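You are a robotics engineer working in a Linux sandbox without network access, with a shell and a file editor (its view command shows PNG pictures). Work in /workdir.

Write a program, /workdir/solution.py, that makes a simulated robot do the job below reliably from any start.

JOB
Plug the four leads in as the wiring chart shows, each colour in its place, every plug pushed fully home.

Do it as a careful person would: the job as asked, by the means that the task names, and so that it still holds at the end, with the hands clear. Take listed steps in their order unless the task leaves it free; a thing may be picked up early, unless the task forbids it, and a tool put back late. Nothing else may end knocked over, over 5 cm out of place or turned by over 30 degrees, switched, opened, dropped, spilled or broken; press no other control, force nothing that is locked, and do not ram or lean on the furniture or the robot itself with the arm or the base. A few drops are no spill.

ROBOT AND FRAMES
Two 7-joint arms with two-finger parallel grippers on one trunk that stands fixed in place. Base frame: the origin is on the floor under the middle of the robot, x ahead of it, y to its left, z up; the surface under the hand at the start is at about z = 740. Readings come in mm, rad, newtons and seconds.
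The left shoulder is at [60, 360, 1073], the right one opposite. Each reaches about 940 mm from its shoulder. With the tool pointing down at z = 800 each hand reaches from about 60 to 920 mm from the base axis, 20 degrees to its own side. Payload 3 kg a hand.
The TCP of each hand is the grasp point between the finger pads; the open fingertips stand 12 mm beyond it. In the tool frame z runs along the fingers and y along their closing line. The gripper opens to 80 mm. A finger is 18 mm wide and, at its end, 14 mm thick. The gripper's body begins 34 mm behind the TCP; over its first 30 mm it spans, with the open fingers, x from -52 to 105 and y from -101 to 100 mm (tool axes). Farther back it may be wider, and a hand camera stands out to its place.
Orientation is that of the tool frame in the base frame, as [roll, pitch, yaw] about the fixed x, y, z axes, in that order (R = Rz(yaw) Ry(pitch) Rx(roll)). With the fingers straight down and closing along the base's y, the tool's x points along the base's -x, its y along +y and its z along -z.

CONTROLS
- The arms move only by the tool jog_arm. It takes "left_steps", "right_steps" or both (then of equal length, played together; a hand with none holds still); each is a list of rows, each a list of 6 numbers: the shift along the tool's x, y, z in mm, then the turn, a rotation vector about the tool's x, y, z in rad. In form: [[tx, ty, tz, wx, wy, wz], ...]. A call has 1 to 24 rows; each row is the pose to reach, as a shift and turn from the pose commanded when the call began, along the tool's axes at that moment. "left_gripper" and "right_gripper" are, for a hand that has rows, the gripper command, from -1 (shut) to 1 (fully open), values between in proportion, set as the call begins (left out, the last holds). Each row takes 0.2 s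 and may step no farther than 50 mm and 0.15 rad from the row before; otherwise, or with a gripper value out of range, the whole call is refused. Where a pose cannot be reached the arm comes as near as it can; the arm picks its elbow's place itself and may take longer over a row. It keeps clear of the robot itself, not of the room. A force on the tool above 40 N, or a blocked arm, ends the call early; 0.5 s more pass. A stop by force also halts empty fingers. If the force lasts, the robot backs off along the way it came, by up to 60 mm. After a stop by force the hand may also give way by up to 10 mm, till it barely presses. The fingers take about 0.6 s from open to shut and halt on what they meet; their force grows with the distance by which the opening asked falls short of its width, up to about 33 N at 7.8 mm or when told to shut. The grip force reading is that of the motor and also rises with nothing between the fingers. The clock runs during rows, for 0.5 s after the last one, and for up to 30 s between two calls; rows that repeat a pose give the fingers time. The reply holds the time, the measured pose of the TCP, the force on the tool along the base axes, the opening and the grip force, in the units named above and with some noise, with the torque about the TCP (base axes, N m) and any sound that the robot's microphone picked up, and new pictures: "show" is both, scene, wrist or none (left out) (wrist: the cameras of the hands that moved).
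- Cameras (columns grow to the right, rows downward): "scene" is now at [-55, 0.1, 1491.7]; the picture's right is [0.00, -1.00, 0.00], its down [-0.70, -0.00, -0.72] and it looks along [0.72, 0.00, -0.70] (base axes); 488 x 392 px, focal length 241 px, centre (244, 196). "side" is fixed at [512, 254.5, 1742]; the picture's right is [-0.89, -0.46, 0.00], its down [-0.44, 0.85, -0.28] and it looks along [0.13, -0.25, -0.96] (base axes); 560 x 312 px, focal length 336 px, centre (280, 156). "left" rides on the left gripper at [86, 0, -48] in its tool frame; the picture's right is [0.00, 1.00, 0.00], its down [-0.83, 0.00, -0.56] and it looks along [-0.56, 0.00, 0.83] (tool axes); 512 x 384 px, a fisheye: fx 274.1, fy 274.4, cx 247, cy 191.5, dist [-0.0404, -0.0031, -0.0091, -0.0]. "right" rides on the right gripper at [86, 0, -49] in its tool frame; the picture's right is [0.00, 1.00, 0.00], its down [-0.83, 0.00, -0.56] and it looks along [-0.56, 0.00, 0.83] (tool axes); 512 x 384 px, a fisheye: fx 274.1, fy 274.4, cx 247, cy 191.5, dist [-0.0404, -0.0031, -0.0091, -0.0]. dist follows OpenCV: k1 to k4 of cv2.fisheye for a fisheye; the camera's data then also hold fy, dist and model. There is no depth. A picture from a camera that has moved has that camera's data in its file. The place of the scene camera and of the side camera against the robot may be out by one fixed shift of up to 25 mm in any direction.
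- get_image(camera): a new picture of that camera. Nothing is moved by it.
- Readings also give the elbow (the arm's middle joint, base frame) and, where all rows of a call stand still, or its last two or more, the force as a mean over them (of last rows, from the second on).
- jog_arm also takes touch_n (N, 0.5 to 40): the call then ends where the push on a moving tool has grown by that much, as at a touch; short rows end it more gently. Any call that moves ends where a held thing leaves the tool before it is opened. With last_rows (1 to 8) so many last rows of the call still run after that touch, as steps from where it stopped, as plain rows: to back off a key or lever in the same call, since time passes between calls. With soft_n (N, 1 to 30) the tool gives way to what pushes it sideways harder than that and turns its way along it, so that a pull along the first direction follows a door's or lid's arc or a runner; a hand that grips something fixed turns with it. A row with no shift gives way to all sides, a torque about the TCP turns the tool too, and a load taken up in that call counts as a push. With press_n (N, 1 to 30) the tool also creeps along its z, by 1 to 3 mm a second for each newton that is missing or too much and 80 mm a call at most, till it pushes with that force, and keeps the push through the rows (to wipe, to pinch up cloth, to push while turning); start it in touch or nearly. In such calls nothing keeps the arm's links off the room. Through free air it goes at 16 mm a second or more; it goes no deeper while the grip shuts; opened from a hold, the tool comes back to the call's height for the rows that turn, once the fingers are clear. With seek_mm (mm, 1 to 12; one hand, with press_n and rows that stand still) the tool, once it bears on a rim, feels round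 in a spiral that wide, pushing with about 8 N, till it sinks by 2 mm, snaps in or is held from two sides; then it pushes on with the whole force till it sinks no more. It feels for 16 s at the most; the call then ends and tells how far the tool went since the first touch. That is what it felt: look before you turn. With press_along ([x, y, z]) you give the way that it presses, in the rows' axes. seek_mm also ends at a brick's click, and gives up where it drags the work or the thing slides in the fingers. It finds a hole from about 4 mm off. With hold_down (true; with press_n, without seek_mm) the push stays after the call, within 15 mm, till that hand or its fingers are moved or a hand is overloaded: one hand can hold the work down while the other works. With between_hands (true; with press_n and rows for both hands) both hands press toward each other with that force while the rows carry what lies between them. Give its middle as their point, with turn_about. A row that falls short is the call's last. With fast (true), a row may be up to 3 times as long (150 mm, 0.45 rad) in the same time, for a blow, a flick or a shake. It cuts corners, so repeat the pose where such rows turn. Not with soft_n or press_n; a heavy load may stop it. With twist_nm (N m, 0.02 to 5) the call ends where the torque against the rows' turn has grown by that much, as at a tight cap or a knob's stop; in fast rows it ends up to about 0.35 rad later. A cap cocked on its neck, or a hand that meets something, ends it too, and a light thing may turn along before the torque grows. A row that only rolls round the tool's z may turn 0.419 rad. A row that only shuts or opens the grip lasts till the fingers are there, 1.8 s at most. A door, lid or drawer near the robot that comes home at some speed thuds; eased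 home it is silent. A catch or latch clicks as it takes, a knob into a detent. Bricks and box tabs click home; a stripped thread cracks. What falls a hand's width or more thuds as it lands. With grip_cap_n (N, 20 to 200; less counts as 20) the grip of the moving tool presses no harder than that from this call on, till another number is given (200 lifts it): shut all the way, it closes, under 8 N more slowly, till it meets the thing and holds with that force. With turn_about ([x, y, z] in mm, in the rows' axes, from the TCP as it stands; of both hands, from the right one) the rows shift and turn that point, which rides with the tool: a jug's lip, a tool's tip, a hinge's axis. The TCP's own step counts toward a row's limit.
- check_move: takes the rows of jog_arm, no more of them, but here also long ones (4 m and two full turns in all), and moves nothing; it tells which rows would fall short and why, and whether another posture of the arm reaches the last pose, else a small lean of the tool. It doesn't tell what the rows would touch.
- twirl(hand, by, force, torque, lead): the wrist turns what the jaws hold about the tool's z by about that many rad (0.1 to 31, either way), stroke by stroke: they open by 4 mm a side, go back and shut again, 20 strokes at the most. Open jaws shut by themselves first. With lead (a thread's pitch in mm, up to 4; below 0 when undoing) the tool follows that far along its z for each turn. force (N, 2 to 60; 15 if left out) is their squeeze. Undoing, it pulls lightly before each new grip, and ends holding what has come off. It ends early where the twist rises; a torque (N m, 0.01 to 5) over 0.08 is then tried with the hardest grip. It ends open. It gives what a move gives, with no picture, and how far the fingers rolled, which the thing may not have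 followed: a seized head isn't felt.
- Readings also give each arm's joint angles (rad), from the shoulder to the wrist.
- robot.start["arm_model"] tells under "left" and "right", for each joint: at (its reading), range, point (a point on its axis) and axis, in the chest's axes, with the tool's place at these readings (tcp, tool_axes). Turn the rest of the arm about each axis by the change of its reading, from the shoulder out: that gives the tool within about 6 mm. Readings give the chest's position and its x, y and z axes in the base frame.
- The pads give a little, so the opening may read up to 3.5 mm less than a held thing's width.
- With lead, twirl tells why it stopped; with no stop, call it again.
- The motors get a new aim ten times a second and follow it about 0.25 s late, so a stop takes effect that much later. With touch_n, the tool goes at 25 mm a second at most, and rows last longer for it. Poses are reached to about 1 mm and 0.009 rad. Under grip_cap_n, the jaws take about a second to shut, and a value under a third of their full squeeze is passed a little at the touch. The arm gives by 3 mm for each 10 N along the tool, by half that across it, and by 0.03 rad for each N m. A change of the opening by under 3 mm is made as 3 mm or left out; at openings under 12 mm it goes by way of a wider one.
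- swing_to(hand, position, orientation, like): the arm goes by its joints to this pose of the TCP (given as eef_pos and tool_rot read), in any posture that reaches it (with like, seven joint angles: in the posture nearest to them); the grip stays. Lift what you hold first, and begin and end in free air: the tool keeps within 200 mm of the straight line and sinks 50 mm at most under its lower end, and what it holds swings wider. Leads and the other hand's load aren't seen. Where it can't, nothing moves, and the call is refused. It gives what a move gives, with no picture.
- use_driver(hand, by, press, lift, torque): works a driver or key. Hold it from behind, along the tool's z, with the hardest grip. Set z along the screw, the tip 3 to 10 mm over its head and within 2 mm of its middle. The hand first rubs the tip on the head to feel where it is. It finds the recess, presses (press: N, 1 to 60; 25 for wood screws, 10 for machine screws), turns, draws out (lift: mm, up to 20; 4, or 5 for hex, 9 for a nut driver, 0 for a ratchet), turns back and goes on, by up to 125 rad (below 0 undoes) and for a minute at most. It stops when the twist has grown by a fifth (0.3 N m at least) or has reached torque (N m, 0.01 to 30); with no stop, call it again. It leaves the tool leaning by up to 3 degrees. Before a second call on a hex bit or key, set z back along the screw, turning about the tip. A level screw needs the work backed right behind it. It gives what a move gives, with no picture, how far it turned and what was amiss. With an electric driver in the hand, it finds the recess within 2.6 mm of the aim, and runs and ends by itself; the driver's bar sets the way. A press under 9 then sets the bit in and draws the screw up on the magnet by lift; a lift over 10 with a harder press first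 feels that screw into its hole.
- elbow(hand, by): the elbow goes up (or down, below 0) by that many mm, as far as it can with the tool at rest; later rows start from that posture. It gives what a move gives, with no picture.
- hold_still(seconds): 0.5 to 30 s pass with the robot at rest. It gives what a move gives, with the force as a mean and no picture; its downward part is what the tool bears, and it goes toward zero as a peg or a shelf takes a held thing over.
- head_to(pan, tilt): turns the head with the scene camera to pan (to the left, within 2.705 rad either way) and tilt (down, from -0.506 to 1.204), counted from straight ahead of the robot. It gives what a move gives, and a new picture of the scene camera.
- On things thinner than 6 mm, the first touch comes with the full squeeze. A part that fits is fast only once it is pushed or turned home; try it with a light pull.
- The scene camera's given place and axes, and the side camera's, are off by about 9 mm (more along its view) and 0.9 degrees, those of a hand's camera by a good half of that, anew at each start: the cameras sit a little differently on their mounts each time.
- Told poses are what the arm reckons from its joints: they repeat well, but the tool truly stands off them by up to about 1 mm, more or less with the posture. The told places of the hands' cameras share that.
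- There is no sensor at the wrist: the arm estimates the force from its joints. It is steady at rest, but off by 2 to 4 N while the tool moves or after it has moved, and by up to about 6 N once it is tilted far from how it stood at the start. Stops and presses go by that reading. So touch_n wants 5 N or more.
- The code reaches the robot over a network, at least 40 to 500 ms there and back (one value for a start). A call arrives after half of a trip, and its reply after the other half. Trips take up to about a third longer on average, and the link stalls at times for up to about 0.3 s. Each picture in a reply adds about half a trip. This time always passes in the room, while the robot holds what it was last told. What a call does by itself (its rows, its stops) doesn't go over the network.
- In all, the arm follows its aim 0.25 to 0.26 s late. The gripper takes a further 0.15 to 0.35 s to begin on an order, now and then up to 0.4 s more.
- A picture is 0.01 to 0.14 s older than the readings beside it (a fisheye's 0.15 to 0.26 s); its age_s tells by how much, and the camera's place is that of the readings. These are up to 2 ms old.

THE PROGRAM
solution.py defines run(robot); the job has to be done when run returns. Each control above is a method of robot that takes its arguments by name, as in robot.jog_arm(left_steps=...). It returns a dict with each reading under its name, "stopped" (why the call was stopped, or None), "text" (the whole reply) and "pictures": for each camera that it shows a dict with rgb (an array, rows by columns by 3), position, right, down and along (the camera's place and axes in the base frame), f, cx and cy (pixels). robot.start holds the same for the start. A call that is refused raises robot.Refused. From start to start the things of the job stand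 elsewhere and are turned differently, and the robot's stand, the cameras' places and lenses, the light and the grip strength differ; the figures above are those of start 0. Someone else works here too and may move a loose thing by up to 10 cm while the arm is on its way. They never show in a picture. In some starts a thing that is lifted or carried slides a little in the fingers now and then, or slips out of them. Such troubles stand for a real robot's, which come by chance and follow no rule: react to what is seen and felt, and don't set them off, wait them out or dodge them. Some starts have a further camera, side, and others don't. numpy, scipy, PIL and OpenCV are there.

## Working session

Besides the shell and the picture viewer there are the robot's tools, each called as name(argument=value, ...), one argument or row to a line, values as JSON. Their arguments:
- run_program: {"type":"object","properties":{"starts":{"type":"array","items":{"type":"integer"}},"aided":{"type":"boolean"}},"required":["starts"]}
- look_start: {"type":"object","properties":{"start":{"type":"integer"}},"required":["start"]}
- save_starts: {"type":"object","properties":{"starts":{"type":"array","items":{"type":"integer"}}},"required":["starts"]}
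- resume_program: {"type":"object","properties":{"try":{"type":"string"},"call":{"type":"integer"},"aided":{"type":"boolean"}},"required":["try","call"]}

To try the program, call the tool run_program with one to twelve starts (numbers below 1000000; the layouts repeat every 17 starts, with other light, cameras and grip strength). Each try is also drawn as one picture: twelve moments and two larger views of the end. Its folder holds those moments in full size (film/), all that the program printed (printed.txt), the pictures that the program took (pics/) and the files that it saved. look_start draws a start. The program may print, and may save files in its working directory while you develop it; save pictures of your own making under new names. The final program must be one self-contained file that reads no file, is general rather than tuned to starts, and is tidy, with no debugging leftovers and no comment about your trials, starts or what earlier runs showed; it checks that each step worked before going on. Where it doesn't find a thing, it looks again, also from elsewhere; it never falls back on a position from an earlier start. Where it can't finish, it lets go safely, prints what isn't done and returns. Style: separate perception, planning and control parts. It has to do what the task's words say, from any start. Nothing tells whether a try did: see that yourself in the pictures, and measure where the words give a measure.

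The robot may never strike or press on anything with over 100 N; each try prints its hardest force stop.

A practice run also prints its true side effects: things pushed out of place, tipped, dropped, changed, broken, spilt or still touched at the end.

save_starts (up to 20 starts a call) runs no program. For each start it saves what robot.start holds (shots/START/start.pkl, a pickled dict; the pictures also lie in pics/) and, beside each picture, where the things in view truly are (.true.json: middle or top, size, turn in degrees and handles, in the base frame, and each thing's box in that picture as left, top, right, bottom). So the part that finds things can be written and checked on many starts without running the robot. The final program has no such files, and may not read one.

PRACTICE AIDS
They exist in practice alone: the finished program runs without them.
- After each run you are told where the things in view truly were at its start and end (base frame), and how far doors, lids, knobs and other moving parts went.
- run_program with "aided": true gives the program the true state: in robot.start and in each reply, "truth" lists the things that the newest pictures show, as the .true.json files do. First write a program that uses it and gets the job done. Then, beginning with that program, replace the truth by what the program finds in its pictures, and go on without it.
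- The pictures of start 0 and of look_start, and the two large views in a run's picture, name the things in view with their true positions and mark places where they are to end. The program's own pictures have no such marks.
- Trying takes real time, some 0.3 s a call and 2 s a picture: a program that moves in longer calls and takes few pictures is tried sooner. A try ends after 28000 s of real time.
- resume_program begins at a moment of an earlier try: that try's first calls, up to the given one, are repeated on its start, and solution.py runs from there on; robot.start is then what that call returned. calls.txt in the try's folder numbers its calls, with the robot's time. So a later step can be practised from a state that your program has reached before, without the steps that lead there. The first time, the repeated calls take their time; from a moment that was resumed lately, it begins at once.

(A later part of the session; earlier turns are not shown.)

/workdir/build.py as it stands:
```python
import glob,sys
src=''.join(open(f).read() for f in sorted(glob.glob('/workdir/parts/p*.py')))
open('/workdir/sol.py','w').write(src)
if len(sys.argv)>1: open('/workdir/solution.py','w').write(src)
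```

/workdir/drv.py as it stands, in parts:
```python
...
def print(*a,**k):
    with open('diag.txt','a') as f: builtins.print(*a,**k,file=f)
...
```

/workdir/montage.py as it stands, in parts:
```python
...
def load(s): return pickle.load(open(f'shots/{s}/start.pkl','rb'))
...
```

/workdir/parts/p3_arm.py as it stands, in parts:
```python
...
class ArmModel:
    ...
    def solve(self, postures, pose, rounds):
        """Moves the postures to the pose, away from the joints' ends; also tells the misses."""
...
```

```bash
cd /workdir && python3 build.py x && python3 -c "import solution" && wc -l solution.py && awk 'length>120' solution.py | wc -l && diff solution.py runs/032_start79530/solution.py | grep -c '^[<>]' && cp -r parts parts_036 && python3 -c "
for s in [84190+2330*k for k in range(16)]: print(s, s%17)"
```

```text
2070 solution.py
0
13
84190 6
86520 7
88850 8
91180 9
93510 10
95840 11
98170 12
100500 13
102830 14
105160 15
107490 16
109820 0
112150 1
114480 2
116810 3
119140 4
```

run_program(
  starts=[84190,86520,91180,93510,95840,98170,100500,102830,105160,107490,109820,112150],
)

```text
start 84190: the program ran to its end; ended at 571 s after 352 calls; force stops 0; side effects: none; picture: runs/036_start84190/film.png
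truly, at the start (base frame, mm): yellow lead middle [529.0, 96.0, 743.0]; yellow plug middle [641.0, 85.0, 747.0], turned -127.0 degrees; yellow plug middle [568.0, -10.0, 747.0], turned -127.0 degrees; red lead middle [539.0, -321.0, 743.0]; red plug middle [649.0, -295.0, 747.0], turned -109.0 degrees; red plug middle [609.0, -409.0, 747.0], turned -109.0 degrees; blue lead middle [541.0, 221.0, 743.0]; blue plug middle [600.0, 317.0, 747.0], turned -64.0 degrees; blue plug middle [653.0, 210.0, 747.0], turned -64.0 degrees; green lead middle [542.0, -180.0, 743.0]; green plug middle [620.0, -97.0, 747.0], turned -75.0 degrees; green plug middle [651.0, -213.0, 747.0], turned -75.0 degrees; second strobe middle [802.0, -215.0, 799.0], turned -90.0 degrees; strobe controller middle [802.0, 158.0, 762.0], turned -100.0 degrees; foot switch middle [827.0, 313.0, 768.0], turned -81.0 degrees; third strobe middle [810.0, -412.0, 799.0], turned -89.0 degrees
truly, at the end (base frame, mm): yellow lead middle [771.0, 241.0, 881.0]; yellow plug middle [767.0, 205.0, 792.0], turned 143.0 degrees; yellow plug middle [785.0, 307.0, 792.0], turned 52.0 degrees; red lead middle [756.0, 100.0, 832.0]; red plug middle [753.0, 126.0, 792.0], turned 128.0 degrees; red plug middle [775.0, 12.0, 792.0], turned 49.0 degrees; blue lead middle [769.0, -129.0, 888.0]; blue plug middle [760.0, -175.0, 792.0], turned 140.0 degrees; blue plug middle [768.0, -68.0, 792.0], turned 69.0 degrees; green lead middle [760.0, -284.0, 832.0]; green plug middle [760.0, -255.0, 792.0], turned 128.0 degrees; green plug middle [767.0, -373.0, 792.0], turned 40.0 degrees
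All leads are plugged in as the chart shows.

start 86520: the program ran to its end; ended at 629 s after 369 calls; force stops 0; side effects: none; picture: runs/036_start86520/film.png
truly, at the start (base frame, mm): yellow lead middle [491.0, 87.0, 743.0]; yellow plug middle [602.0, 107.0, 747.0], turned -112.0 degrees; yellow plug middle [558.0, -5.0, 747.0], turned -111.0 degrees; red lead middle [403.0, -285.0, 743.0]; red plug middle [515.0, -265.0, 747.0], turned -112.0 degrees; red plug middle [470.0, -377.0, 747.0], turned -112.0 degrees; blue lead middle [545.0, 422.0, 743.0]; blue plug middle [655.0, 449.0, 747.0], turned -109.0 degrees; blue plug middle [617.0, 335.0, 747.0], turned -108.0 degrees; green lead middle [514.0, -176.0, 743.0]; green plug middle [610.0, -116.0, 747.0], turned -90.0 degrees; green plug middle [610.0, -236.0, 747.0], turned -90.0 degrees; second strobe middle [765.0, -169.0, 799.0], turned -93.0 degrees; third strobe middle [794.0, -340.0, 799.0], turned -88.0 degrees; first strobe middle [748.0, 22.0, 799.0], turned -86.0 degrees; strobe controller middle [746.0, 205.0, 762.0], turned -99.0 degrees
truly, at the end (base frame, mm): yellow lead middle [735.0, 291.0, 888.0]; yellow plug middle [711.0, 251.0, 792.0], turned 125.0 degrees; yellow plug middle [747.0, 351.0, 792.0], turned 57.0 degrees; red lead middle [697.0, 145.0, 828.0]; red plug middle [698.0, 172.0, 792.0], turned 126.0 degrees; red plug middle [703.0, 59.0, 792.0], turned 36.0 degrees; blue lead middle [719.0, -82.0, 888.0]; blue plug middle [725.0, -127.0, 792.0], turned 161.0 degrees; blue plug middle [709.0, -21.0, 792.0], turned 66.0 degrees; green lead middle [727.0, -223.0, 832.0]; green plug middle [721.0, -207.0, 792.0], turned 128.0 degrees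; green plug middle [751.0, -301.0, 792.0], turned 53.0 degrees
All leads are plugged in as the chart shows.

start 91180: the program ran to its end; ended at 807 s after 427 calls; force stops 2, the hardest at 40 N; side effects: none; picture: runs/036_start91180/film.png
truly, at the start (base frame, mm): yellow lead middle [513.0, 220.0, 743.0]; yellow plug middle [621.0, 254.0, 747.0], turned -105.0 degrees; yellow plug middle [591.0, 137.0, 747.0], turned -105.0 degrees; red lead middle [501.0, -242.0, 743.0]; red plug middle [574.0, -156.0, 747.0], turned -73.0 degrees; red plug middle [610.0, -270.0, 747.0], turned -73.0 degrees; blue lead middle [549.0, 495.0, 743.0]; blue plug middle [662.0, 502.0, 747.0], turned -119.0 degrees; blue plug middle [605.0, 397.0, 747.0], turned -119.0 degrees; green lead middle [440.0, 3.0, 743.0]; green plug middle [537.0, 61.0, 747.0], turned -91.0 degrees; green plug middle [535.0, -59.0, 747.0], turned -91.0 degrees; strobe controller middle [756.0, 319.0, 762.0], turned -86.0 degrees; foot switch middle [796.0, 462.0, 768.0], turned -93.0 degrees; first strobe middle [745.0, 123.0, 799.0], turned -92.0 degrees
truly, at the end (base frame, mm): yellow lead middle [750.0, 396.0, 883.0]; yellow plug middle [711.0, 356.0, 792.0], turned 116.0 degrees; red lead middle [734.0, 213.0, 881.0]; red plug middle [703.0, 165.0, 792.0], turned 129.0 degrees; red plug middle [717.0, 276.0, 792.0], turned 111.0 degrees; blue lead middle [719.0, 1.0, 832.0]; blue plug middle [701.0, 85.0, 792.0], turned 145.0 degrees; blue plug middle [736.0, -16.0, 792.0], turned 85.0 degrees; green lead middle [737.0, -154.0, 889.0]; green plug middle [732.0, -195.0, 792.0], turned 154.0 degrees; green plug middle [739.0, -96.0, 792.0], turned 59.0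 degrees
Setback: the fingers missed the YELLOW plug
All leads are plugged in as the chart shows.

start 93510: the program ran to its end; ended at 870 s after 425 calls; force stops 0; side effects: none; picture: runs/036_start93510/film.png
truly, at the start (base frame, mm): yellow lead middle [552.0, 20.0, 743.0]; yellow plug middle [638.0, 93.0, 747.0], turned -81.0 degrees; yellow plug middle [656.0, -26.0, 747.0], turned -81.0 degrees; red lead middle [521.0, -300.0, 743.0]; red plug middle [634.0, -304.0, 747.0], turned -124.0 degrees; red plug middle [567.0, -403.0, 747.0], turned -124.0 degrees; blue lead middle [507.0, 267.0, 743.0]; blue plug middle [618.0, 291.0, 747.0], turned -110.0 degrees; blue plug middle [577.0, 178.0, 747.0], turned -110.0 degrees; green lead middle [485.0, -118.0, 743.0]; green plug middle [589.0, -71.0, 747.0], turned -98.0 degrees; green plug middle [572.0, -190.0, 747.0], turned -98.0 degrees; second strobe middle [822.0, -204.0, 799.0], turned -83.0 degrees; third strobe middle [826.0, -409.0, 799.0], turned -93.0 degrees; strobe controller middle [821.0, 171.0, 762.0], turned -92.0 degrees
truly, at the end (base frame, mm): yellow lead middle [780.0, 255.0, 888.0]; yellow plug middle [780.0, 212.0, 792.0], turned 135.0 degrees; yellow plug middle [770.0, 317.0, 792.0], turned 58.0 degrees; red lead middle [773.0, 108.0, 827.0]; red plug middle [777.0, 132.0, 792.0], turned 120.0 degrees; red plug middle [776.0, 24.0, 792.0], turned 37.0 degrees; blue lead middle [777.0, -121.0, 888.0]; blue plug middle [775.0, -170.0, 792.0], turned 144.0 degrees; blue plug middle [768.0, -56.0, 792.0], turned 74.0 degrees; green lead middle [777.0, -277.0, 833.0]; green plug middle [784.0, -249.0, 792.0], turned 127.0 degrees; green plug middle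 [786.0, -367.0, 792.0], turned 51.0 degrees
All leads are plugged in as the chart shows.

start 95840: the program ran to its end; ended at 707 s after 442 calls; force stops 0; side effects: none; picture: runs/036_start95840/film.png
truly, at the start (base frame, mm): yellow lead middle [558.0, 213.0, 743.0]; yellow plug middle [665.0, 250.0, 747.0], turned -103.0 degrees; yellow plug middle [638.0, 133.0, 747.0], turned -103.0 degrees; red lead middle [612.0, -306.0, 743.0]; red plug middle [671.0, -210.0, 747.0], turned -64.0 degrees; red plug middle [724.0, -317.0, 747.0], turned -64.0 degrees; blue lead middle [644.0, 478.0, 743.0]; blue plug middle [731.0, 550.0, 747.0], turned -83.0 degrees; blue plug middle [746.0, 431.0, 747.0], turned -83.0 degrees; green lead middle [603.0, -26.0, 743.0]; green plug middle [714.0, -3.0, 747.0], turned -110.0 degrees; green plug middle [672.0, -116.0, 747.0], turned -110.0 degrees
truly, at the end (base frame, mm): yellow lead middle [828.0, 397.0, 887.0]; yellow plug middle [808.0, 350.0, 792.0], turned 126.0 degrees; yellow plug middle [842.0, 464.0, 792.0], turned 55.0 degrees; red lead middle [831.0, 222.0, 871.0]; red plug middle [792.0, 167.0, 792.0], turned 104.0 degrees; red plug middle [798.0, 270.0, 792.0], turned 34.0 degrees; blue lead middle [792.0, 26.0, 886.0]; blue plug middle [808.0, -8.0, 792.0], turned 140.0 degrees; blue plug middle [789.0, 87.0, 792.0], turned 58.0 degrees; green lead middle [807.0, -117.0, 827.0]; green plug middle [801.0, -88.0, 792.0], turned 121.0 degrees; green plug middle [828.0, -202.0, 792.0], turned 53.0 degrees
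All leads are plugged in as the chart shows.

start 98170: the program ran to its end; ended at 930 s after 476 calls; force stops 1, the hardest at 40 N; side effects: none; picture: runs/036_start98170/film.png
truly, at the start (base frame, mm): yellow lead middle [508.0, 25.0, 743.0]; yellow plug middle [582.0, 111.0, 747.0], turned -73.0 degrees; yellow plug middle [618.0, -4.0, 747.0], turned -73.0 degrees; red lead middle [446.0, -316.0, 743.0]; red plug middle [517.0, -229.0, 747.0], turned -71.0 degrees; red plug middle [556.0, -342.0, 747.0], turned -71.0 degrees; blue lead middle [475.0, 285.0, 743.0]; blue plug middle [585.0, 310.0, 747.0], turned -109.0 degrees; blue plug middle [545.0, 196.0, 747.0], turned -109.0 degrees; green lead middle [483.0, -129.0, 743.0]; green plug middle [575.0, -63.0, 747.0], turned -86.0 degrees; green plug middle [583.0, -183.0, 747.0], turned -86.0 degrees; second strobe middle [749.0, -168.0, 799.0], turned -102.0 degrees; foot switch middle [785.0, 375.0, 768.0], turned -82.0 degrees; third strobe middle [757.0, -359.0, 799.0], turned -99.0 degrees; strobe controller middle [783.0, 218.0, 762.0], turned -90.0 degrees
truly, at the end (base frame, mm): yellow lead middle [747.0, 303.0, 888.0]; yellow plug middle [741.0, 257.0, 792.0], turned 129.0 degrees; yellow plug middle [742.0, 369.0, 792.0], turned 51.0 degrees; red lead middle [733.0, 88.0, 833.0]; red plug middle [741.0, 178.0, 792.0], turned 144.0 degrees; red plug middle [732.0, 60.0, 792.0], turned 61.0 degrees; blue lead middle [737.0, -77.0, 888.0]; blue plug middle [715.0, -120.0, 792.0], turned 134.0 degrees; blue plug middle [733.0, -20.0, 792.0], turned 78.0 degrees; green lead middle [713.0, -263.0, 888.0]; green plug middle [721.0, -312.0, 792.0], turned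 137.0 degrees; green plug middle [699.0, -198.0, 792.0], turned 62.0 degrees
Setback: the BLUE plug is not where it was
Setback: the BLUE plug has slipped from the fingers
All leads are plugged in as the chart shows.

start 100500: the program ran to its end; ended at 684 s after 411 calls; force stops 0; side effects: none; picture: runs/036_start100500/film.png
truly, at the start (base frame, mm): yellow lead middle [482.0, 270.0, 743.0]; yellow plug middle [595.0, 265.0, 747.0], turned -125.0 degrees; yellow plug middle [526.0, 166.0, 747.0], turned -125.0 degrees; red lead middle [468.0, -173.0, 743.0]; red plug middle [572.0, -129.0, 747.0], turned -99.0 degrees; red plug middle [553.0, -248.0, 747.0], turned -99.0 degrees; blue lead middle [469.0, 419.0, 743.0]; blue plug middle [576.0, 455.0, 747.0], turned -103.0 degrees; blue plug middle [548.0, 339.0, 747.0], turned -103.0 degrees; green lead middle [447.0, -25.0, 743.0]; green plug middle [501.0, 75.0, 747.0], turned -60.0 degrees; green plug middle [560.0, -30.0, 747.0], turned -60.0 degrees; strobe controller middle [743.0, 318.0, 762.0], turned -91.0 degrees; foot switch middle [770.0, 452.0, 768.0], turned -88.0 degrees
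truly, at the end (base frame, mm): yellow lead middle [718.0, 395.0, 889.0]; yellow plug middle [701.0, 359.0, 792.0], turned 120.0 degrees; yellow plug middle [728.0, 450.0, 792.0], turned 55.0 degrees; red lead middle [711.0, 191.0, 831.0]; red plug middle [700.0, 279.0, 792.0], turned 156.0 degrees; red plug middle [724.0, 163.0, 792.0], turned 44.0 degrees; blue lead middle [701.0, 63.0, 833.0]; blue plug middle [709.0, 85.0, 792.0], turned 119.0 degrees; blue plug middle [700.0, -24.0, 792.0], turned 36.0 degrees; green lead middle [716.0, -165.0, 887.0]; green plug middle [741.0, -203.0, 792.0], turned 177.0 degrees; green plug middle [699.0, -104.0, 792.0], turned 55.0 degrees
All leads are plugged in as the chart shows.

start 102830: the program ran to its end; ended at 839 s after 469 calls; force stops 0; side effects: none; picture: runs/036_start102830/film.png
truly, at the start (base frame, mm): yellow lead middle [568.0, 178.0, 743.0]; yellow plug middle [677.0, 207.0, 747.0], turned -107.0 degrees; yellow plug middle [642.0, 92.0, 747.0], turned -107.0 degrees; red lead middle [519.0, -242.0, 743.0]; red plug middle [631.0, -254.0, 747.0], turned -128.0 degrees; red plug middle [557.0, -348.0, 747.0], turned -128.0 degrees; blue lead middle [580.0, 373.0, 743.0]; blue plug middle [670.0, 442.0, 747.0], turned -85.0 degrees; blue plug middle [681.0, 322.0, 747.0], turned -85.0 degrees; green lead middle [549.0, -117.0, 743.0]; green plug middle [640.0, -50.0, 747.0], turned -86.0 degrees; green plug middle [648.0, -170.0, 747.0], turned -86.0 degrees; second strobe middle [813.0, -114.0, 799.0], turned -91.0 degrees; third strobe middle [829.0, -298.0, 799.0], turned -83.0 degrees; first strobe middle [803.0, 79.0, 799.0], turned -87.0 degrees
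truly, at the end (base frame, mm): yellow lead middle [784.0, 353.0, 887.0]; yellow plug middle [787.0, 304.0, 792.0], turned 147.0 degrees; yellow plug middle [765.0, 420.0, 792.0], turned 59.0 degrees; red lead middle [780.0, 178.0, 888.0]; red plug middle [759.0, 116.0, 792.0], turned 104.0 degrees; red plug middle [793.0, 224.0, 792.0], turned 36.0 degrees; blue lead middle [766.0, 14.0, 835.0]; blue plug middle [763.0, 37.0, 792.0], turned 117.0 degrees; blue plug middle [771.0, -73.0, 792.0], turned 38.0 degrees; green lead middle [768.0, -177.0, 832.0]; green plug middle [770.0, -153.0, 792.0], turned 121.0 degrees; green plug middle [782.0, -264.0, 792.0], turned 50.0 degrees
Setback: the fingers missed the YELLOW plug
All leads are plugged in as the chart shows.

start 105160: the program ran to its end; ended at 646 s after 381 calls; force stops 0; side effects: none; picture: runs/036_start105160/film.png
truly, at the start (base frame, mm): yellow lead middle [527.0, 1.0, 743.0]; yellow plug middle [626.0, 54.0, 747.0], turned -94.0 degrees; yellow plug middle [618.0, -66.0, 747.0], turned -94.0 degrees; red lead middle [448.0, -357.0, 743.0]; red plug middle [520.0, -270.0, 747.0], turned -72.0 degrees; red plug middle [557.0, -384.0, 747.0], turned -72.0 degrees; blue lead middle [532.0, 255.0, 743.0]; blue plug middle [602.0, 344.0, 747.0], turned -71.0 degrees; blue plug middle [642.0, 231.0, 747.0], turned -70.0 degrees; green lead middle [551.0, -160.0, 743.0]; green plug middle [655.0, -115.0, 747.0], turned -99.0 degrees; green plug middle [637.0, -234.0, 747.0], turned -99.0 degrees; second strobe middle [798.0, -219.0, 799.0], turned -93.0 degrees; strobe controller middle [812.0, 172.0, 762.0], turned -89.0 degrees; foot switch middle [814.0, 317.0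, 768.0], turned -82.0 degrees
truly, at the end (base frame, mm): yellow lead middle [774.0, 253.0, 889.0]; yellow plug middle [769.0, 212.0, 792.0], turned 149.0 degrees; yellow plug middle [772.0, 312.0, 792.0], turned 59.0 degrees; red lead middle [774.0, 84.0, 885.0]; red plug middle [759.0, 14.0, 792.0], turned 94.0 degrees; red plug middle [770.0, 132.0, 792.0], turned 37.0 degrees; blue lead middle [755.0, -129.0, 888.0]; blue plug middle [757.0, -177.0, 792.0], turned 145.0 degrees; blue plug middle [751.0, -65.0, 792.0], turned 57.0 degrees; green lead middle [764.0, -286.0, 834.0]; green plug middle [754.0, -257.0, 792.0], turned 123.0 degrees; green plug middle [786.0, -371.0, 792.0], turned 31.0 degrees
All leads are plugged in as the chart shows.

start 107490: the program ran to its end; ended at 722 s after 436 calls; force stops 0; side effects: none; picture: runs/036_start107490/film.png
truly, at the start (base frame, mm): yellow lead middle [543.0, 189.0, 745.0]; yellow plug middle [651.0, 210.0, 747.0], turned -111.0 degrees; yellow plug middle [614.0, 101.0, 747.0], turned -110.0 degrees; red lead middle [560.0, -155.0, 743.0]; red plug middle [672.0, -138.0, 747.0], turned -113.0 degrees; red plug middle [624.0, -248.0, 747.0], turned -113.0 degrees; blue lead middle [629.0, 551.0, 743.0]; blue plug middle [741.0, 564.0, 747.0], turned -115.0 degrees; blue plug middle [690.0, 456.0, 747.0], turned -115.0 degrees; green lead middle [500.0, 112.0, 743.0]; green plug middle [605.0, 155.0, 747.0], turned -99.0 degrees; green plug middle [585.0, 38.0, 747.0], turned -99.0 degrees; second strobe middle [823.0, -62.0, 799.0], turned -87.0 degrees; strobe controller middle [800.0, 318.0, 762.0], turned -90.0 degrees; third strobe middle [852.0, -257.0, 799.0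], turned -105.0 degrees; foot switch middle [830.0, 466.0, 768.0], turned -87.0 degrees
truly, at the end (base frame, mm): yellow lead middle [779.0, 400.0, 888.0]; yellow plug middle [758.0, 358.0, 792.0], turned 122.0 degrees; yellow plug middle [788.0, 464.0, 792.0], turned 52.0 degrees; red lead middle [764.0, 210.0, 887.0]; red plug middle [753.0, 159.0, 792.0], turned 125.0 degrees; red plug middle [758.0, 278.0, 792.0], turned 84.0 degrees; blue lead middle [791.0, 23.0, 886.0]; blue plug middle [777.0, -25.0, 792.0], turned 119.0 degrees; blue plug middle [769.0, 81.0, 792.0], turned 92.0 degrees; green lead middle [793.0, -127.0, 833.0]; green plug middle [782.0, -105.0, 792.0], turned 124.0 degrees; green plug middle [821.0, -207.0, 792.0], turned 35.0 degrees
Setback: the BLUE plug lies otherwise than was thought
All leads are plugged in as the chart shows.

start 109820: the program ran to its end; ended at 1014 s after 541 calls; force stops 0; side effects: none; picture: runs/036_start109820/film.png
truly, at the start (base frame, mm): yellow lead middle [558.0, 45.0, 743.0]; yellow plug middle [658.0, 97.0, 747.0], turned -94.0 degrees; yellow plug middle [649.0, -23.0, 747.0], turned -94.0 degrees; red lead middle [585.0, -362.0, 743.0]; red plug middle [672.0, -290.0, 747.0], turned -82.0 degrees; red plug middle [688.0, -409.0, 747.0], turned -82.0 degrees; blue lead middle [593.0, 311.0, 743.0]; blue plug middle [706.0, 320.0, 747.0], turned -117.0 degrees; blue plug middle [651.0, 214.0, 747.0], turned -117.0 degrees; green lead middle [552.0, -101.0, 743.0]; green plug middle [662.0, -76.0, 747.0], turned -109.0 degrees; green plug middle [623.0, -189.0, 747.0], turned -109.0 degrees; second strobe middle [859.0, -212.0, 799.0], turned -86.0 degrees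; third strobe middle [861.0, -399.0, 799.0], turned -98.0 degrees; strobe controller middle [864.0, 167.0, 762.0], turned -98.0 degrees; foot switch middle [911.0, 333.0, 768.0], turned -79.0 degrees
truly, at the end (base frame, mm): yellow lead middle [854.0, 258.0, 887.0]; yellow plug middle [828.0, 212.0, 792.0], turned 128.0 degrees; yellow plug middle [869.0, 325.0, 792.0], turned 61.0 degrees; red lead middle [818.0, 66.0, 883.0]; red plug middle [808.0, 22.0, 792.0], turned 140.0 degrees; red plug middle [816.0, 134.0, 792.0], turned 79.0 degrees; blue lead middle [806.0, -125.0, 887.0]; blue plug middle [814.0, -175.0, 792.0], turned 143.0 degrees; blue plug middle [792.0, -57.0, 792.0], turned 76.0 degrees; green lead middle [818.0, -273.0, 829.0]; green plug middle [820.0, -255.0, 792.0], turned 126.0 degrees; green plug middle [825.0, -354.0, 792.0], turned 45.0 degrees
Setback: the RED plug does not sit well in the fingers
All leads are plugged in as the chart shows.

start 112150: the program ran to its end; ended at 711 s after 447 calls; force stops 0; side effects: none; picture: runs/036_start112150/film.png
truly, at the start (base frame, mm): yellow lead middle [458.0, 153.0, 743.0]; yellow plug middle [561.0, 199.0, 747.0], turned -98.0 degrees; yellow plug middle [545.0, 80.0, 747.0], turned -98.0 degrees; red lead middle [406.0, -360.0, 743.0]; red plug middle [474.0, -270.0, 747.0], turned -69.0 degrees; red plug middle [517.0, -382.0, 747.0], turned -69.0 degrees; blue lead middle [513.0, 348.0, 743.0]; blue plug middle [620.0, 385.0, 747.0], turned -103.0 degrees; blue plug middle [592.0, 268.0, 747.0], turned -103.0 degrees; green lead middle [496.0, -118.0, 743.0]; green plug middle [604.0, -85.0, 747.0], turned -105.0 degrees; green plug middle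 [572.0, -201.0, 747.0], turned -105.0 degrees; strobe controller middle [751.0, 213.0, 762.0], turned -91.0 degrees; foot switch middle [760.0, 366.0, 768.0], turned -68.0 degrees; first strobe middle [750.0, 27.0, 799.0], turned -79.0 degrees; second strobe middle [760.0, -168.0, 799.0], turned -90.0 degrees
truly, at the end (base frame, mm): yellow lead middle [709.0, 292.0, 888.0]; yellow plug middle [708.0, 253.0, 792.0], turned 135.0 degrees; yellow plug middle [720.0, 350.0, 792.0], turned 54.0 degrees; red lead middle [714.0, 107.0, 887.0]; red plug middle [700.0, 59.0, 792.0], turned 133.0 degrees; red plug middle [708.0, 173.0, 792.0], turned 79.0 degrees; blue lead middle [719.0, -82.0, 888.0]; blue plug middle [717.0, -129.0, 792.0], turned 147.0 degrees; blue plug middle [716.0, -20.0, 792.0], turned 62.0 degrees; green lead middle [707.0, -235.0, 832.0]; green plug middle [717.0, -209.0, 792.0], turned 115.0 degrees; green plug middle [701.0, -324.0, 792.0], turned 41.0 degrees
All leads are plugged in as the chart shows.
```

View /workdir/runs/036_start91180/film.png

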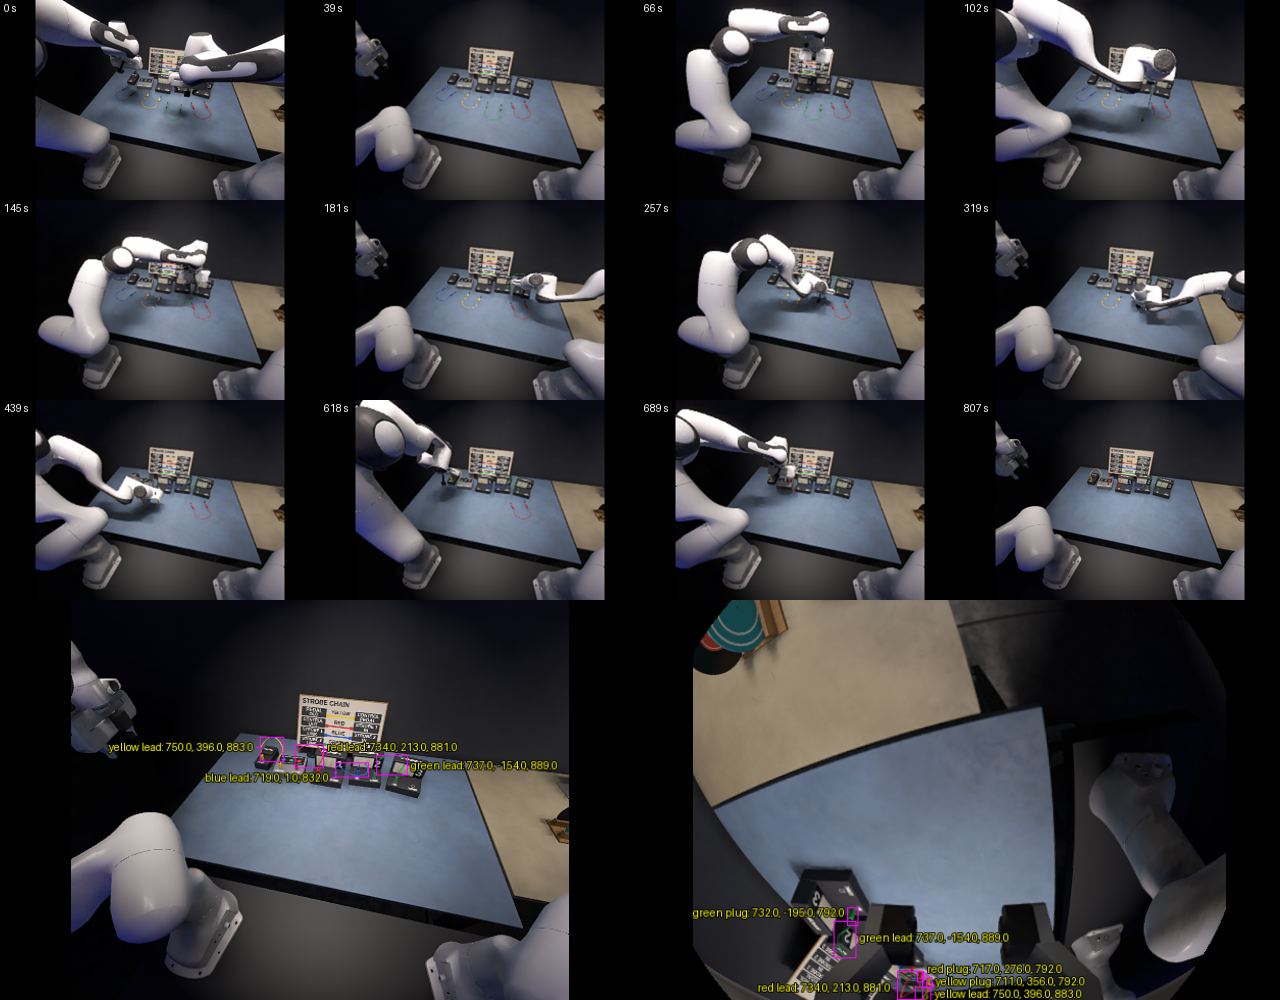

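```bash
cd /workdir && ls runs/036_start91180 runs/036_start91180/film && ls runs/036_start91180/pics | tail -12 && tail -30 runs/036_start91180/calls.txt | cut -c1-220; grep -n -i "stop" runs/036_start91180/calls.txt | grep -v -i "touch" | cut -c1-260 | head
```

```text
runs/036_start91180:
calls.txt
film
film.png
pics
printed.txt
solution.py

runs/036_start91180/film:
00_0s.png
01_39s.png
02_66s.png
03_102s.png
04_145s.png
05_181s.png
06_257s.png
07_319s.png
08_439s.png
09_618s.png
10_689s.png
11_807s.png
454_left.json
454_left.png
462_left.json
462_left.png
467_left.json
467_left.png
470_left.json
470_left.png
473_left.json
473_left.png
476_left.json
476_left.png
398 755.2 s jog_arm
399 755.5 s get_image
400 757.2 s swing_to
401 757.5 s get_image
402 759.1 s swing_to
403 759.5 s get_image
404 761.6 s swing_to
405 764.5 s jog_arm
406 768.1 s jog_arm
407 771.0 s jog_arm
408 773.3 s jog_arm
409 774.9 s jog_arm
410 775.3 s get_image
411 777.4 s swing_to
412 779.5 s swing_to
413 781.2 s swing_to
414 783.0 s jog_arm
415 783.4 s get_image
416 785.7 s swing_to
417 788.0 s swing_to
418 788.5 s get_image
419 791.2 s swing_to
420 793.1 s swing_to
421 793.4 s get_image
422 795.5 s swing_to
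423 797.5 s swing_to
424 797.8 s get_image
425 800.9 s swing_to
426 803.8 s swing_to
427 806.9 s swing_to
```

```bash
cd /workdir && ls runs/036_start91180/pics/*.png | tail -9 && python3 -c "
from PIL import Image
import glob
fs=sorted(glob.glob('runs/036_start91180/pics/*.png'))[-9:]
im=Image.new('RGB',(512*3,384*3))
for i,f in enumerate(fs): im.paste(Image.open(f),(512*(i%3),384*(i//3)))
im.save('v/end91180.png')"
```

```text
runs/036_start91180/pics/437_left.png
runs/036_start91180/pics/450_left.png
runs/036_start91180/pics/452_left.png
runs/036_start91180/pics/454_left.png
runs/036_start91180/pics/462_left.png
runs/036_start91180/pics/467_left.png
runs/036_start91180/pics/470_left.png
runs/036_start91180/pics/473_left.png
runs/036_start91180/pics/476_left.png
```

View /workdir/v/end91180.png

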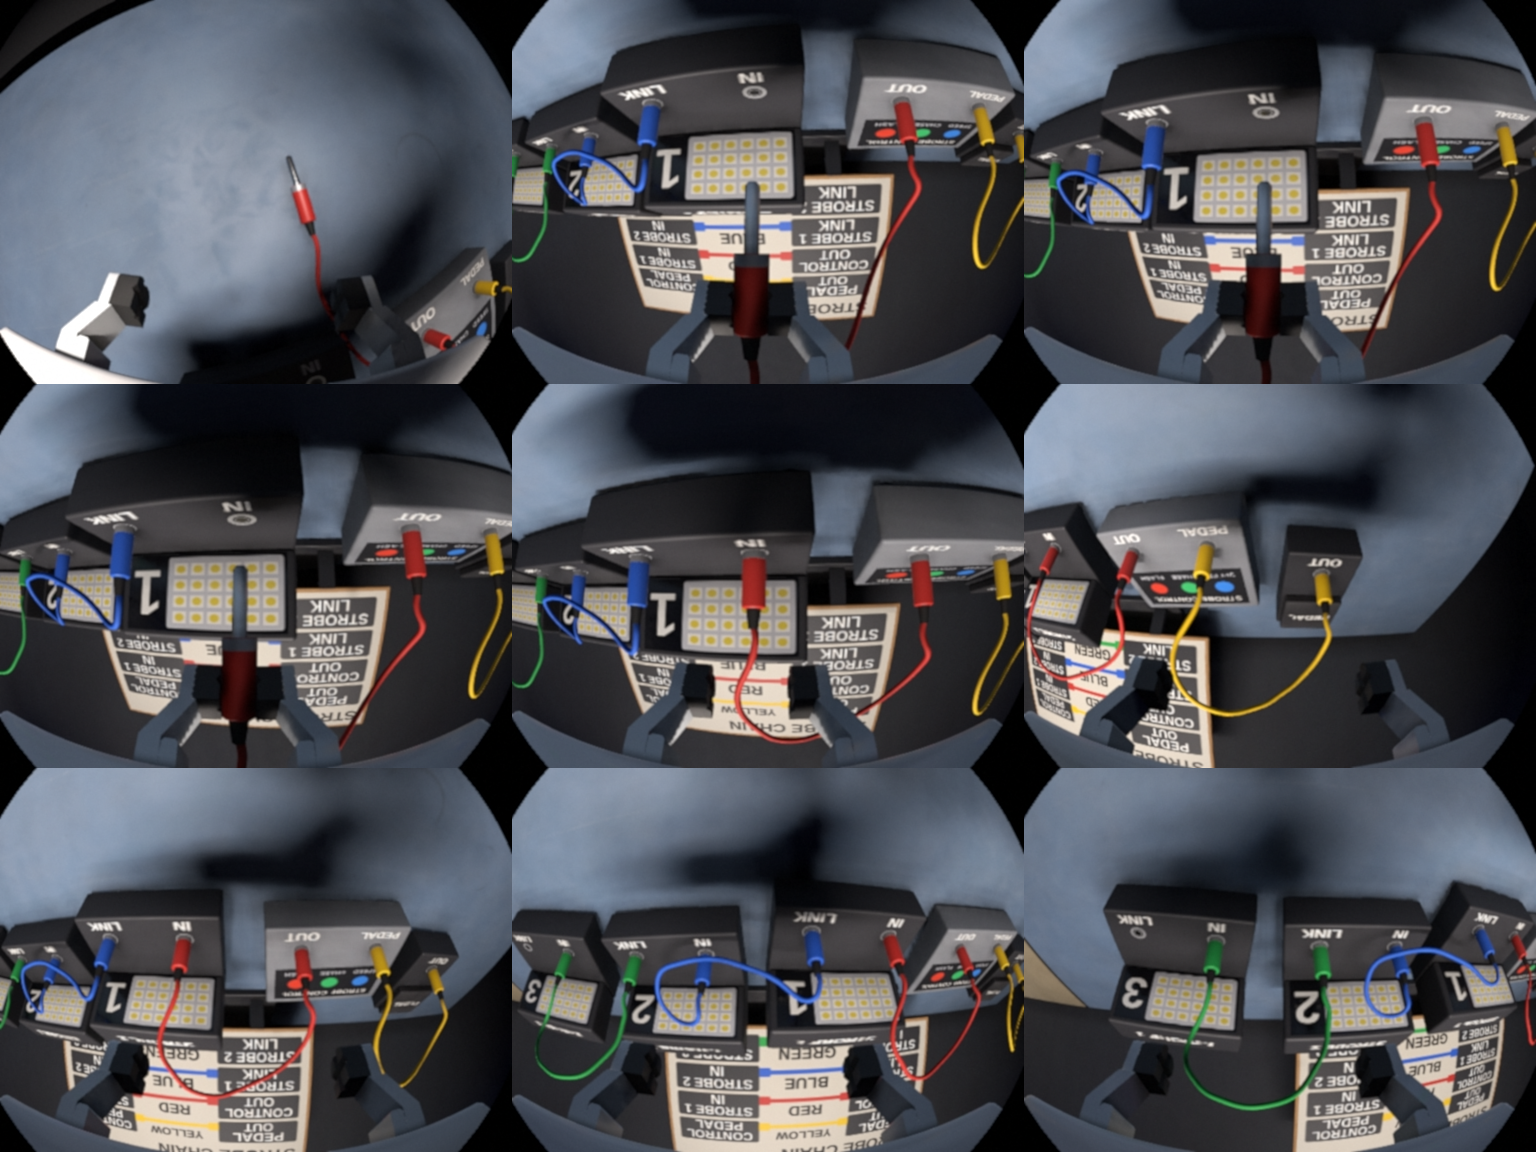

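```bash
cd /workdir && cat runs/036_start91180/printed.txt runs/036_start98170/printed.txt; grep -v -E "^[0-9]+ [0-9.]+ s [a-z_]+$" runs/036_start91180/calls.txt | head -20; echo; grep -v -E "^[0-9]+ [0-9.]+ s [a-z_]+$" runs/036_start98170/calls.txt | head -20; cat un.py | head -40; grep -n "def standing_height" -A32 solution.py; grep -n "def inspect" -A32 solution.py; cat runs/036_start91180/pics/467_left.json
```

```text
Setback: the fingers missed the YELLOW plug
All leads are plugged in as the chart shows.
Setback: the BLUE plug is not where it was
Setback: the BLUE plug has slipped from the fingers
All leads are plugged in as the chart shows.

"""views from the pictures of an unaided run (start.pkl from an aided run of the same start)"""
import json,pickle,glob,numpy as np
from PIL import Image
from sol import *
np.set_printoptions(precision=2,suppress=True,linewidth=150)
class Un:
    def __init__(s,run,aided):
        s.R=f'runs/{run}/pics/'; s.start=st=pickle.load(open(f'runs/{aided}/start.pkl','rb'))
        s.cams={h:Camera(st['pictures'][h],Pose(np.array(st[f'{h}_eef_pos']),Rotation.from_euler('xyz',st[f'{h}_tool_rot']).as_matrix())) for h in HANDS}
        s.names=[f.split('/')[-1][:-4] for f in sorted(glob.glob(s.R+'*.png')) if '/000_' not in f]
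    def view(s,n,w=80.):
        n=next(x for x in s.names if int(x[:3])==n); cam=s.cams[n[4:]]
        p=json.load(open(s.R+f'{n}.json')); p['rgb']=np.array(Image.open(s.R+f'{n}.png').convert('RGB'))
        A=np.column_stack([p['right'],p['down'],p['along']]); ax=Rotation.from_matrix(A@cam.told.axes.T).as_matrix()
        return View(p,cam,Pose(np.array(p['position'])-ax@cam.told.position,ax),w)
    def survey(s):
        views=[s.view(int(n[:3])) for n in s.names[:10]]; marks=[]; b=Bench()
        for v,(hand,(x,y,*_)) in zip(views,itertools.product(HANDS[::-1],Scout.SURVEY)):
            t=np.array([x,SIDE[hand]*y,DECK_Z])
            if v.camera.cast is None: v.camera.cast=table_cast(v,t-60*level(0.))
            marks+=find_marks(v,np.array([770.,t[1],0]),640.,BOX_YAWS)
        g=group_marks(marks); calibrate(g)
        b.devices={device_name(views,d):d for d in assemble_devices(g)}
        return b
734:def standing_height(view, colour, place):
735-    """How far the plug of this colour in the socket at this place stands above home, or None.
736-    Both ends of the barrel count, since a cord may hang before one of them."""
737-    step, sight = 0.5, place - view.position
738-    grid = plane_grid(place + 35.0 * UP, UP, level(yaw_of(sight) - np.pi / 2), 110.0, 20.0, step)
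739-    bulge = -BARREL_RADIUS * sight[2] / np.linalg.norm(sight[:2])       # of its lower rim, seen from above
740-    inner, outer = round((2 * BARREL_HALF + bulge) / step) | 1, round(5.0 / step)
741-    pattern = np.r_[np.full(outer, -0.25 / outer), np.full(inner, 1.0 / inner), np.full(outer, -0.25 / outer)]
742-    scores = cv2.sepFilter2D(view.sample(tint(view, colour), grid), -1, np.full(19, 1 / 19), pattern).max(1)
743-    heights = grid[:, 0, 2] + bulge / 2 - SEATED_Z
744-    best = np.argmax(scores * (heights > -6.0) * (heights < PIN_DEPTH + 2.0))
745-    return heights[best] if scores[best] > 0.3 else None
746-
747-
748-def seated_height(bench, view, socket):
749-    """The standing_height of the plug in this socket. If it doesn't seem to be home, the box is
750-    looked for by its label with such a plug behind it, and is noted in its new place."""
751-    colour, place = bench.colour_of(socket), bench.place(socket)
752-    height = standing_height(view, colour, place)
753-    if height is None or height > PROUD:
754-        for mark in find_marks(view, place, 300.0, BOX_YAWS, least=0.55):
755-            if mark.label == socket[1] and flat_distance(mark.place, place) > 8.0:
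756-                there = standing_height(view, colour, mark.place)
757-                if there is not None and there < (height or np.inf):
758-                    move_device(bench.devices[socket[0]], [mark])
759-                    return there
760-    return height
761-
762-
763-# ---- The strobes' numbers and the wiring chart
764-
765-WORD_WIDTHS = {"IN": 1.4, "LINK": 3.3, "OUT": 3.0, "PEDAL": 4.85, "CONTROL": 7.1, "STROBE": 6.0,
766-               "1": 0.68, "2": 0.68, "3": 0.68}     # in letter heights
1727:    def inspect(self, colour):
1728-        """Looks whether the plugs of a lead still stand in their sockets, and are home."""
1729-        bench = self.bench
1730-        heights = {socket: [] for socket in bench.wiring[colour] if socket in bench.plugged}
1731-        for yaw in (0.0, 0.5, -0.5):
1732-            doubtful = [socket for socket, seen in heights.items() if min(seen, default=np.inf) > PROUD]
1733-            if not doubtful:
1734-                break
1735-            middle = np.mean([bench.seated(socket).middle for socket in doubtful], 0)
1736-            view = self.view_from(viewing_pose(middle, 240.0, yaw, 0.95))
1737-            if view is not None:
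1738-                note_devices(bench, view, middle, 0.0)
1739-                for socket in doubtful:
1740-                    height = seated_height(bench, view, socket)
1741-                    heights[socket] += [height] if height is not None else []
1742-        for socket, seen in heights.items():
1743-            if not seen:
1744-                bench.plugged.discard(socket)
1745-                bench.proud.pop(socket, None)
1746-            elif min(seen) > PROUD:
1747-                bench.proud[socket] = np.median(seen)
1748-
1749-
1750-class Handler:
1751-    """Carries out one plan: takes the plug up and plugs it in, or lays it elsewhere."""
1752-    PUSH = 25.0                     # N
1753-    # Shifts of the hand for looking at a plug: toward the camera's side, sideways, up.
1754-    PEEKS = ((0, 0, 0), (-35, 55, 35), (45, 0, 60), (-35, -55, 35), (-70, 0, 90))
1755-
1756-    def __init__(self, rig, scout, planner, plan):
1757-        self.rig, self.scout, self.planner, self.bench = rig, scout, planner, planner.bench
1758-        self.plan, self.hand, self.colour = plan, plan.hand, plan.colour
1759-        self.hold = plan.grip.hold()
{"position": [537.8, 410.0, 945.3], "right": [0.0006, 1.0, -0.0019], "down": [0.5811, 0.0011, 0.8139], "along": [0.8139, -0.0016, -0.5811], "f": 274.1, "cx": 247.0, "cy": 191.5, "fy": 274.4, "dist": [-0.0404, -0.0031, -0.0091, -0.0], "model": "fisheye", "age_s": 0.199}
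```

```bash
cd /workdir && cat > /tmp/tri.py <<'EOF'
import json, cv2, numpy as np
from PIL import Image
R='runs/036_start91180/pics/'
def ray(n,uv):
    p=json.load(open(f'{R}{n}_left.json')); im=np.array(Image.open(f'{R}{n}_left.png').convert('RGB')).astype(float)
    m=((im[...,0]>1.8*im[...,2]+15)&(im[...,1]>0.6*im[...,0])&(im[...,0]>70)).astype(np.uint8)
    m=cv2.morphologyEx(m,cv2.MORPH_OPEN,np.ones((5,5),np.uint8))
    k,lab,st,c=cv2.connectedComponentsWithStats(m)
    i=1+np.argmin(np.linalg.norm(c[1:]-uv,axis=1))
    K=np.array([[p['f'],0,p['cx']],[0,p['fy'],p['cy']],[0,0,1.]])
    x=cv2.fisheye.undistortPoints(c[i].reshape(1,1,2),K,np.array(p['dist']))[0,0]
    d=np.column_stack([p['right'],p['down'],p['along']])@[x[0],x[1],1]
    print(n,c[i].round(1),st[i,4])
    return np.array(p['position']),d/np.linalg.norm(d)
def tri(rs):
    A=sum(np.eye(3)-np.outer(d,d) for _,d in rs); b=sum((np.eye(3)-np.outer(d,d))@o for o,d in rs)
    return np.linalg.solve(A,b).round(1)
print('control plug (truth 711,356,792):',tri([ray(467,(180,175)),ray(470,(382,192))]))
print('pedal plug:',tri([ray(467,(299,203)),ray(470,(436,212))]))
EOF
python3 /tmp/tri.py
python3 - <<'EOF'
import re
for s in (91180,98170):
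    L=[l.split() for l in open(f'/workdir/runs/036_start{s}/calls.txt')]
    print(s,L[:2],len(L))
EOF
ls runs/036_start91180/pics/*.png | sed 's/.*\///' | tr '\n' ' '; echo;  ls runs/036_start98170/pics/*.png | sed 's/.*\///' | tr '\n' ' '
```

```text
467 [179.6 177.7] 479
470 [379.6 194.1] 376
control plug (truth 711,356,792): [719.4 351.4 802.2]
467 [298.4 205.1] 441
470 [435.  212.4] 218
pedal plug: [763.3 460.4 801. ]
91180 [['1', '3.0', 's', 'swing_to'], ['2', '6.0', 's', 'swing_to']] 427
98170 [['1', '3.0', 's', 'swing_to'], ['2', '6.1', 's', 'swing_to']] 476
000_left.png 000_right.png 000_scene.png 000_side.png 005_right.png 008_right.png 012_right.png 016_right.png 018_right.png 026_left.png 029_left.png 034_left.png 038_left.png 041_left.png 043_left.png 046_left.png 050_left.png 052_left.png 062_left.png 077_left.png 079_left.png 082_left.png 090_left.png 097_left.png 104_right.png 106_right.png 121_right.png 123_right.png 125_right.png 133_right.png 144_left.png 146_left.png 154_left.png 165_left.png 167_left.png 170_left.png 178_left.png 183_left.png 191_right.png 193_right.png 211_right.png 214_right.png 217_right.png 231_right.png 233_right.png 235_right.png 244_right.png 252_left.png 254_left.png 271_left.png 274_left.png 277_left.png 284_left.png 294_left.png 296_left.png 298_left.png 307_left.png 311_left.png 315_left.png 317_left.png 334_left.png 336_left.png 339_left.png 352_left.png 354_left.png 356_left.png 364_left.png 372_left.png 374_left.png 381_left.png 393_left.png 395_left.png 397_left.png 404_left.png 410_left.png 413_left.png 415_left.png 432_left.png 435_left.png 437_left.png 450_left.png 452_left.png 454_left.png 462_left.png 467_left.png 470_left.png 473_left.png 476_left.png 
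000_left.png 000_right.png 000_scene.png 000_side.png 005_right.png 008_right.png 012_right.png 016_right.png 018_right.png 026_left.png 029_left.png 034_left.png 038_left.png 041_left.png 043_left.png 046_left.png 050_left.png 052_left.png 062_left.png 074_left.png 077_left.png 079_left.png 089_left.png 096_left.png 102_left.png 104_left.png 126_left.png 129_left.png 131_left.png 146_left.png 148_left.png 150_left.png 159_left.png 167_left.png 169_left.png 177_left.png 189_left.png 192_left.png 194_left.png 202_left.png 206_left.png 213_right.png 215_right.png 229_right.png 231_right.png 233_right.png 242_right.png 252_left.png 254_left.png 262_left.png 274_left.png 277_left.png 279_left.png 286_left.png 292_left.png 300_right.png 302_right.png 322_right.png 325_right.png 327_right.png 341_right.png 343_right.png 345_right.png 353_right.png 362_left.png 364_left.png 366_left.png 368_left.png 370_left.png 380_right.png 382_right.png 389_right.png 421_left.png 424_left.png 426_left.png 433_left.png 446_left.png 448_left.png 450_left.png 457_left.png 463_left.png 470_right.png 472_right.png 483_right.png 485_right.png 487_right.png 495_right.png 497_right.png 499_right.png 508_right.png 516_left.png 519_left.png 522_left.png 525_left.png 
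```

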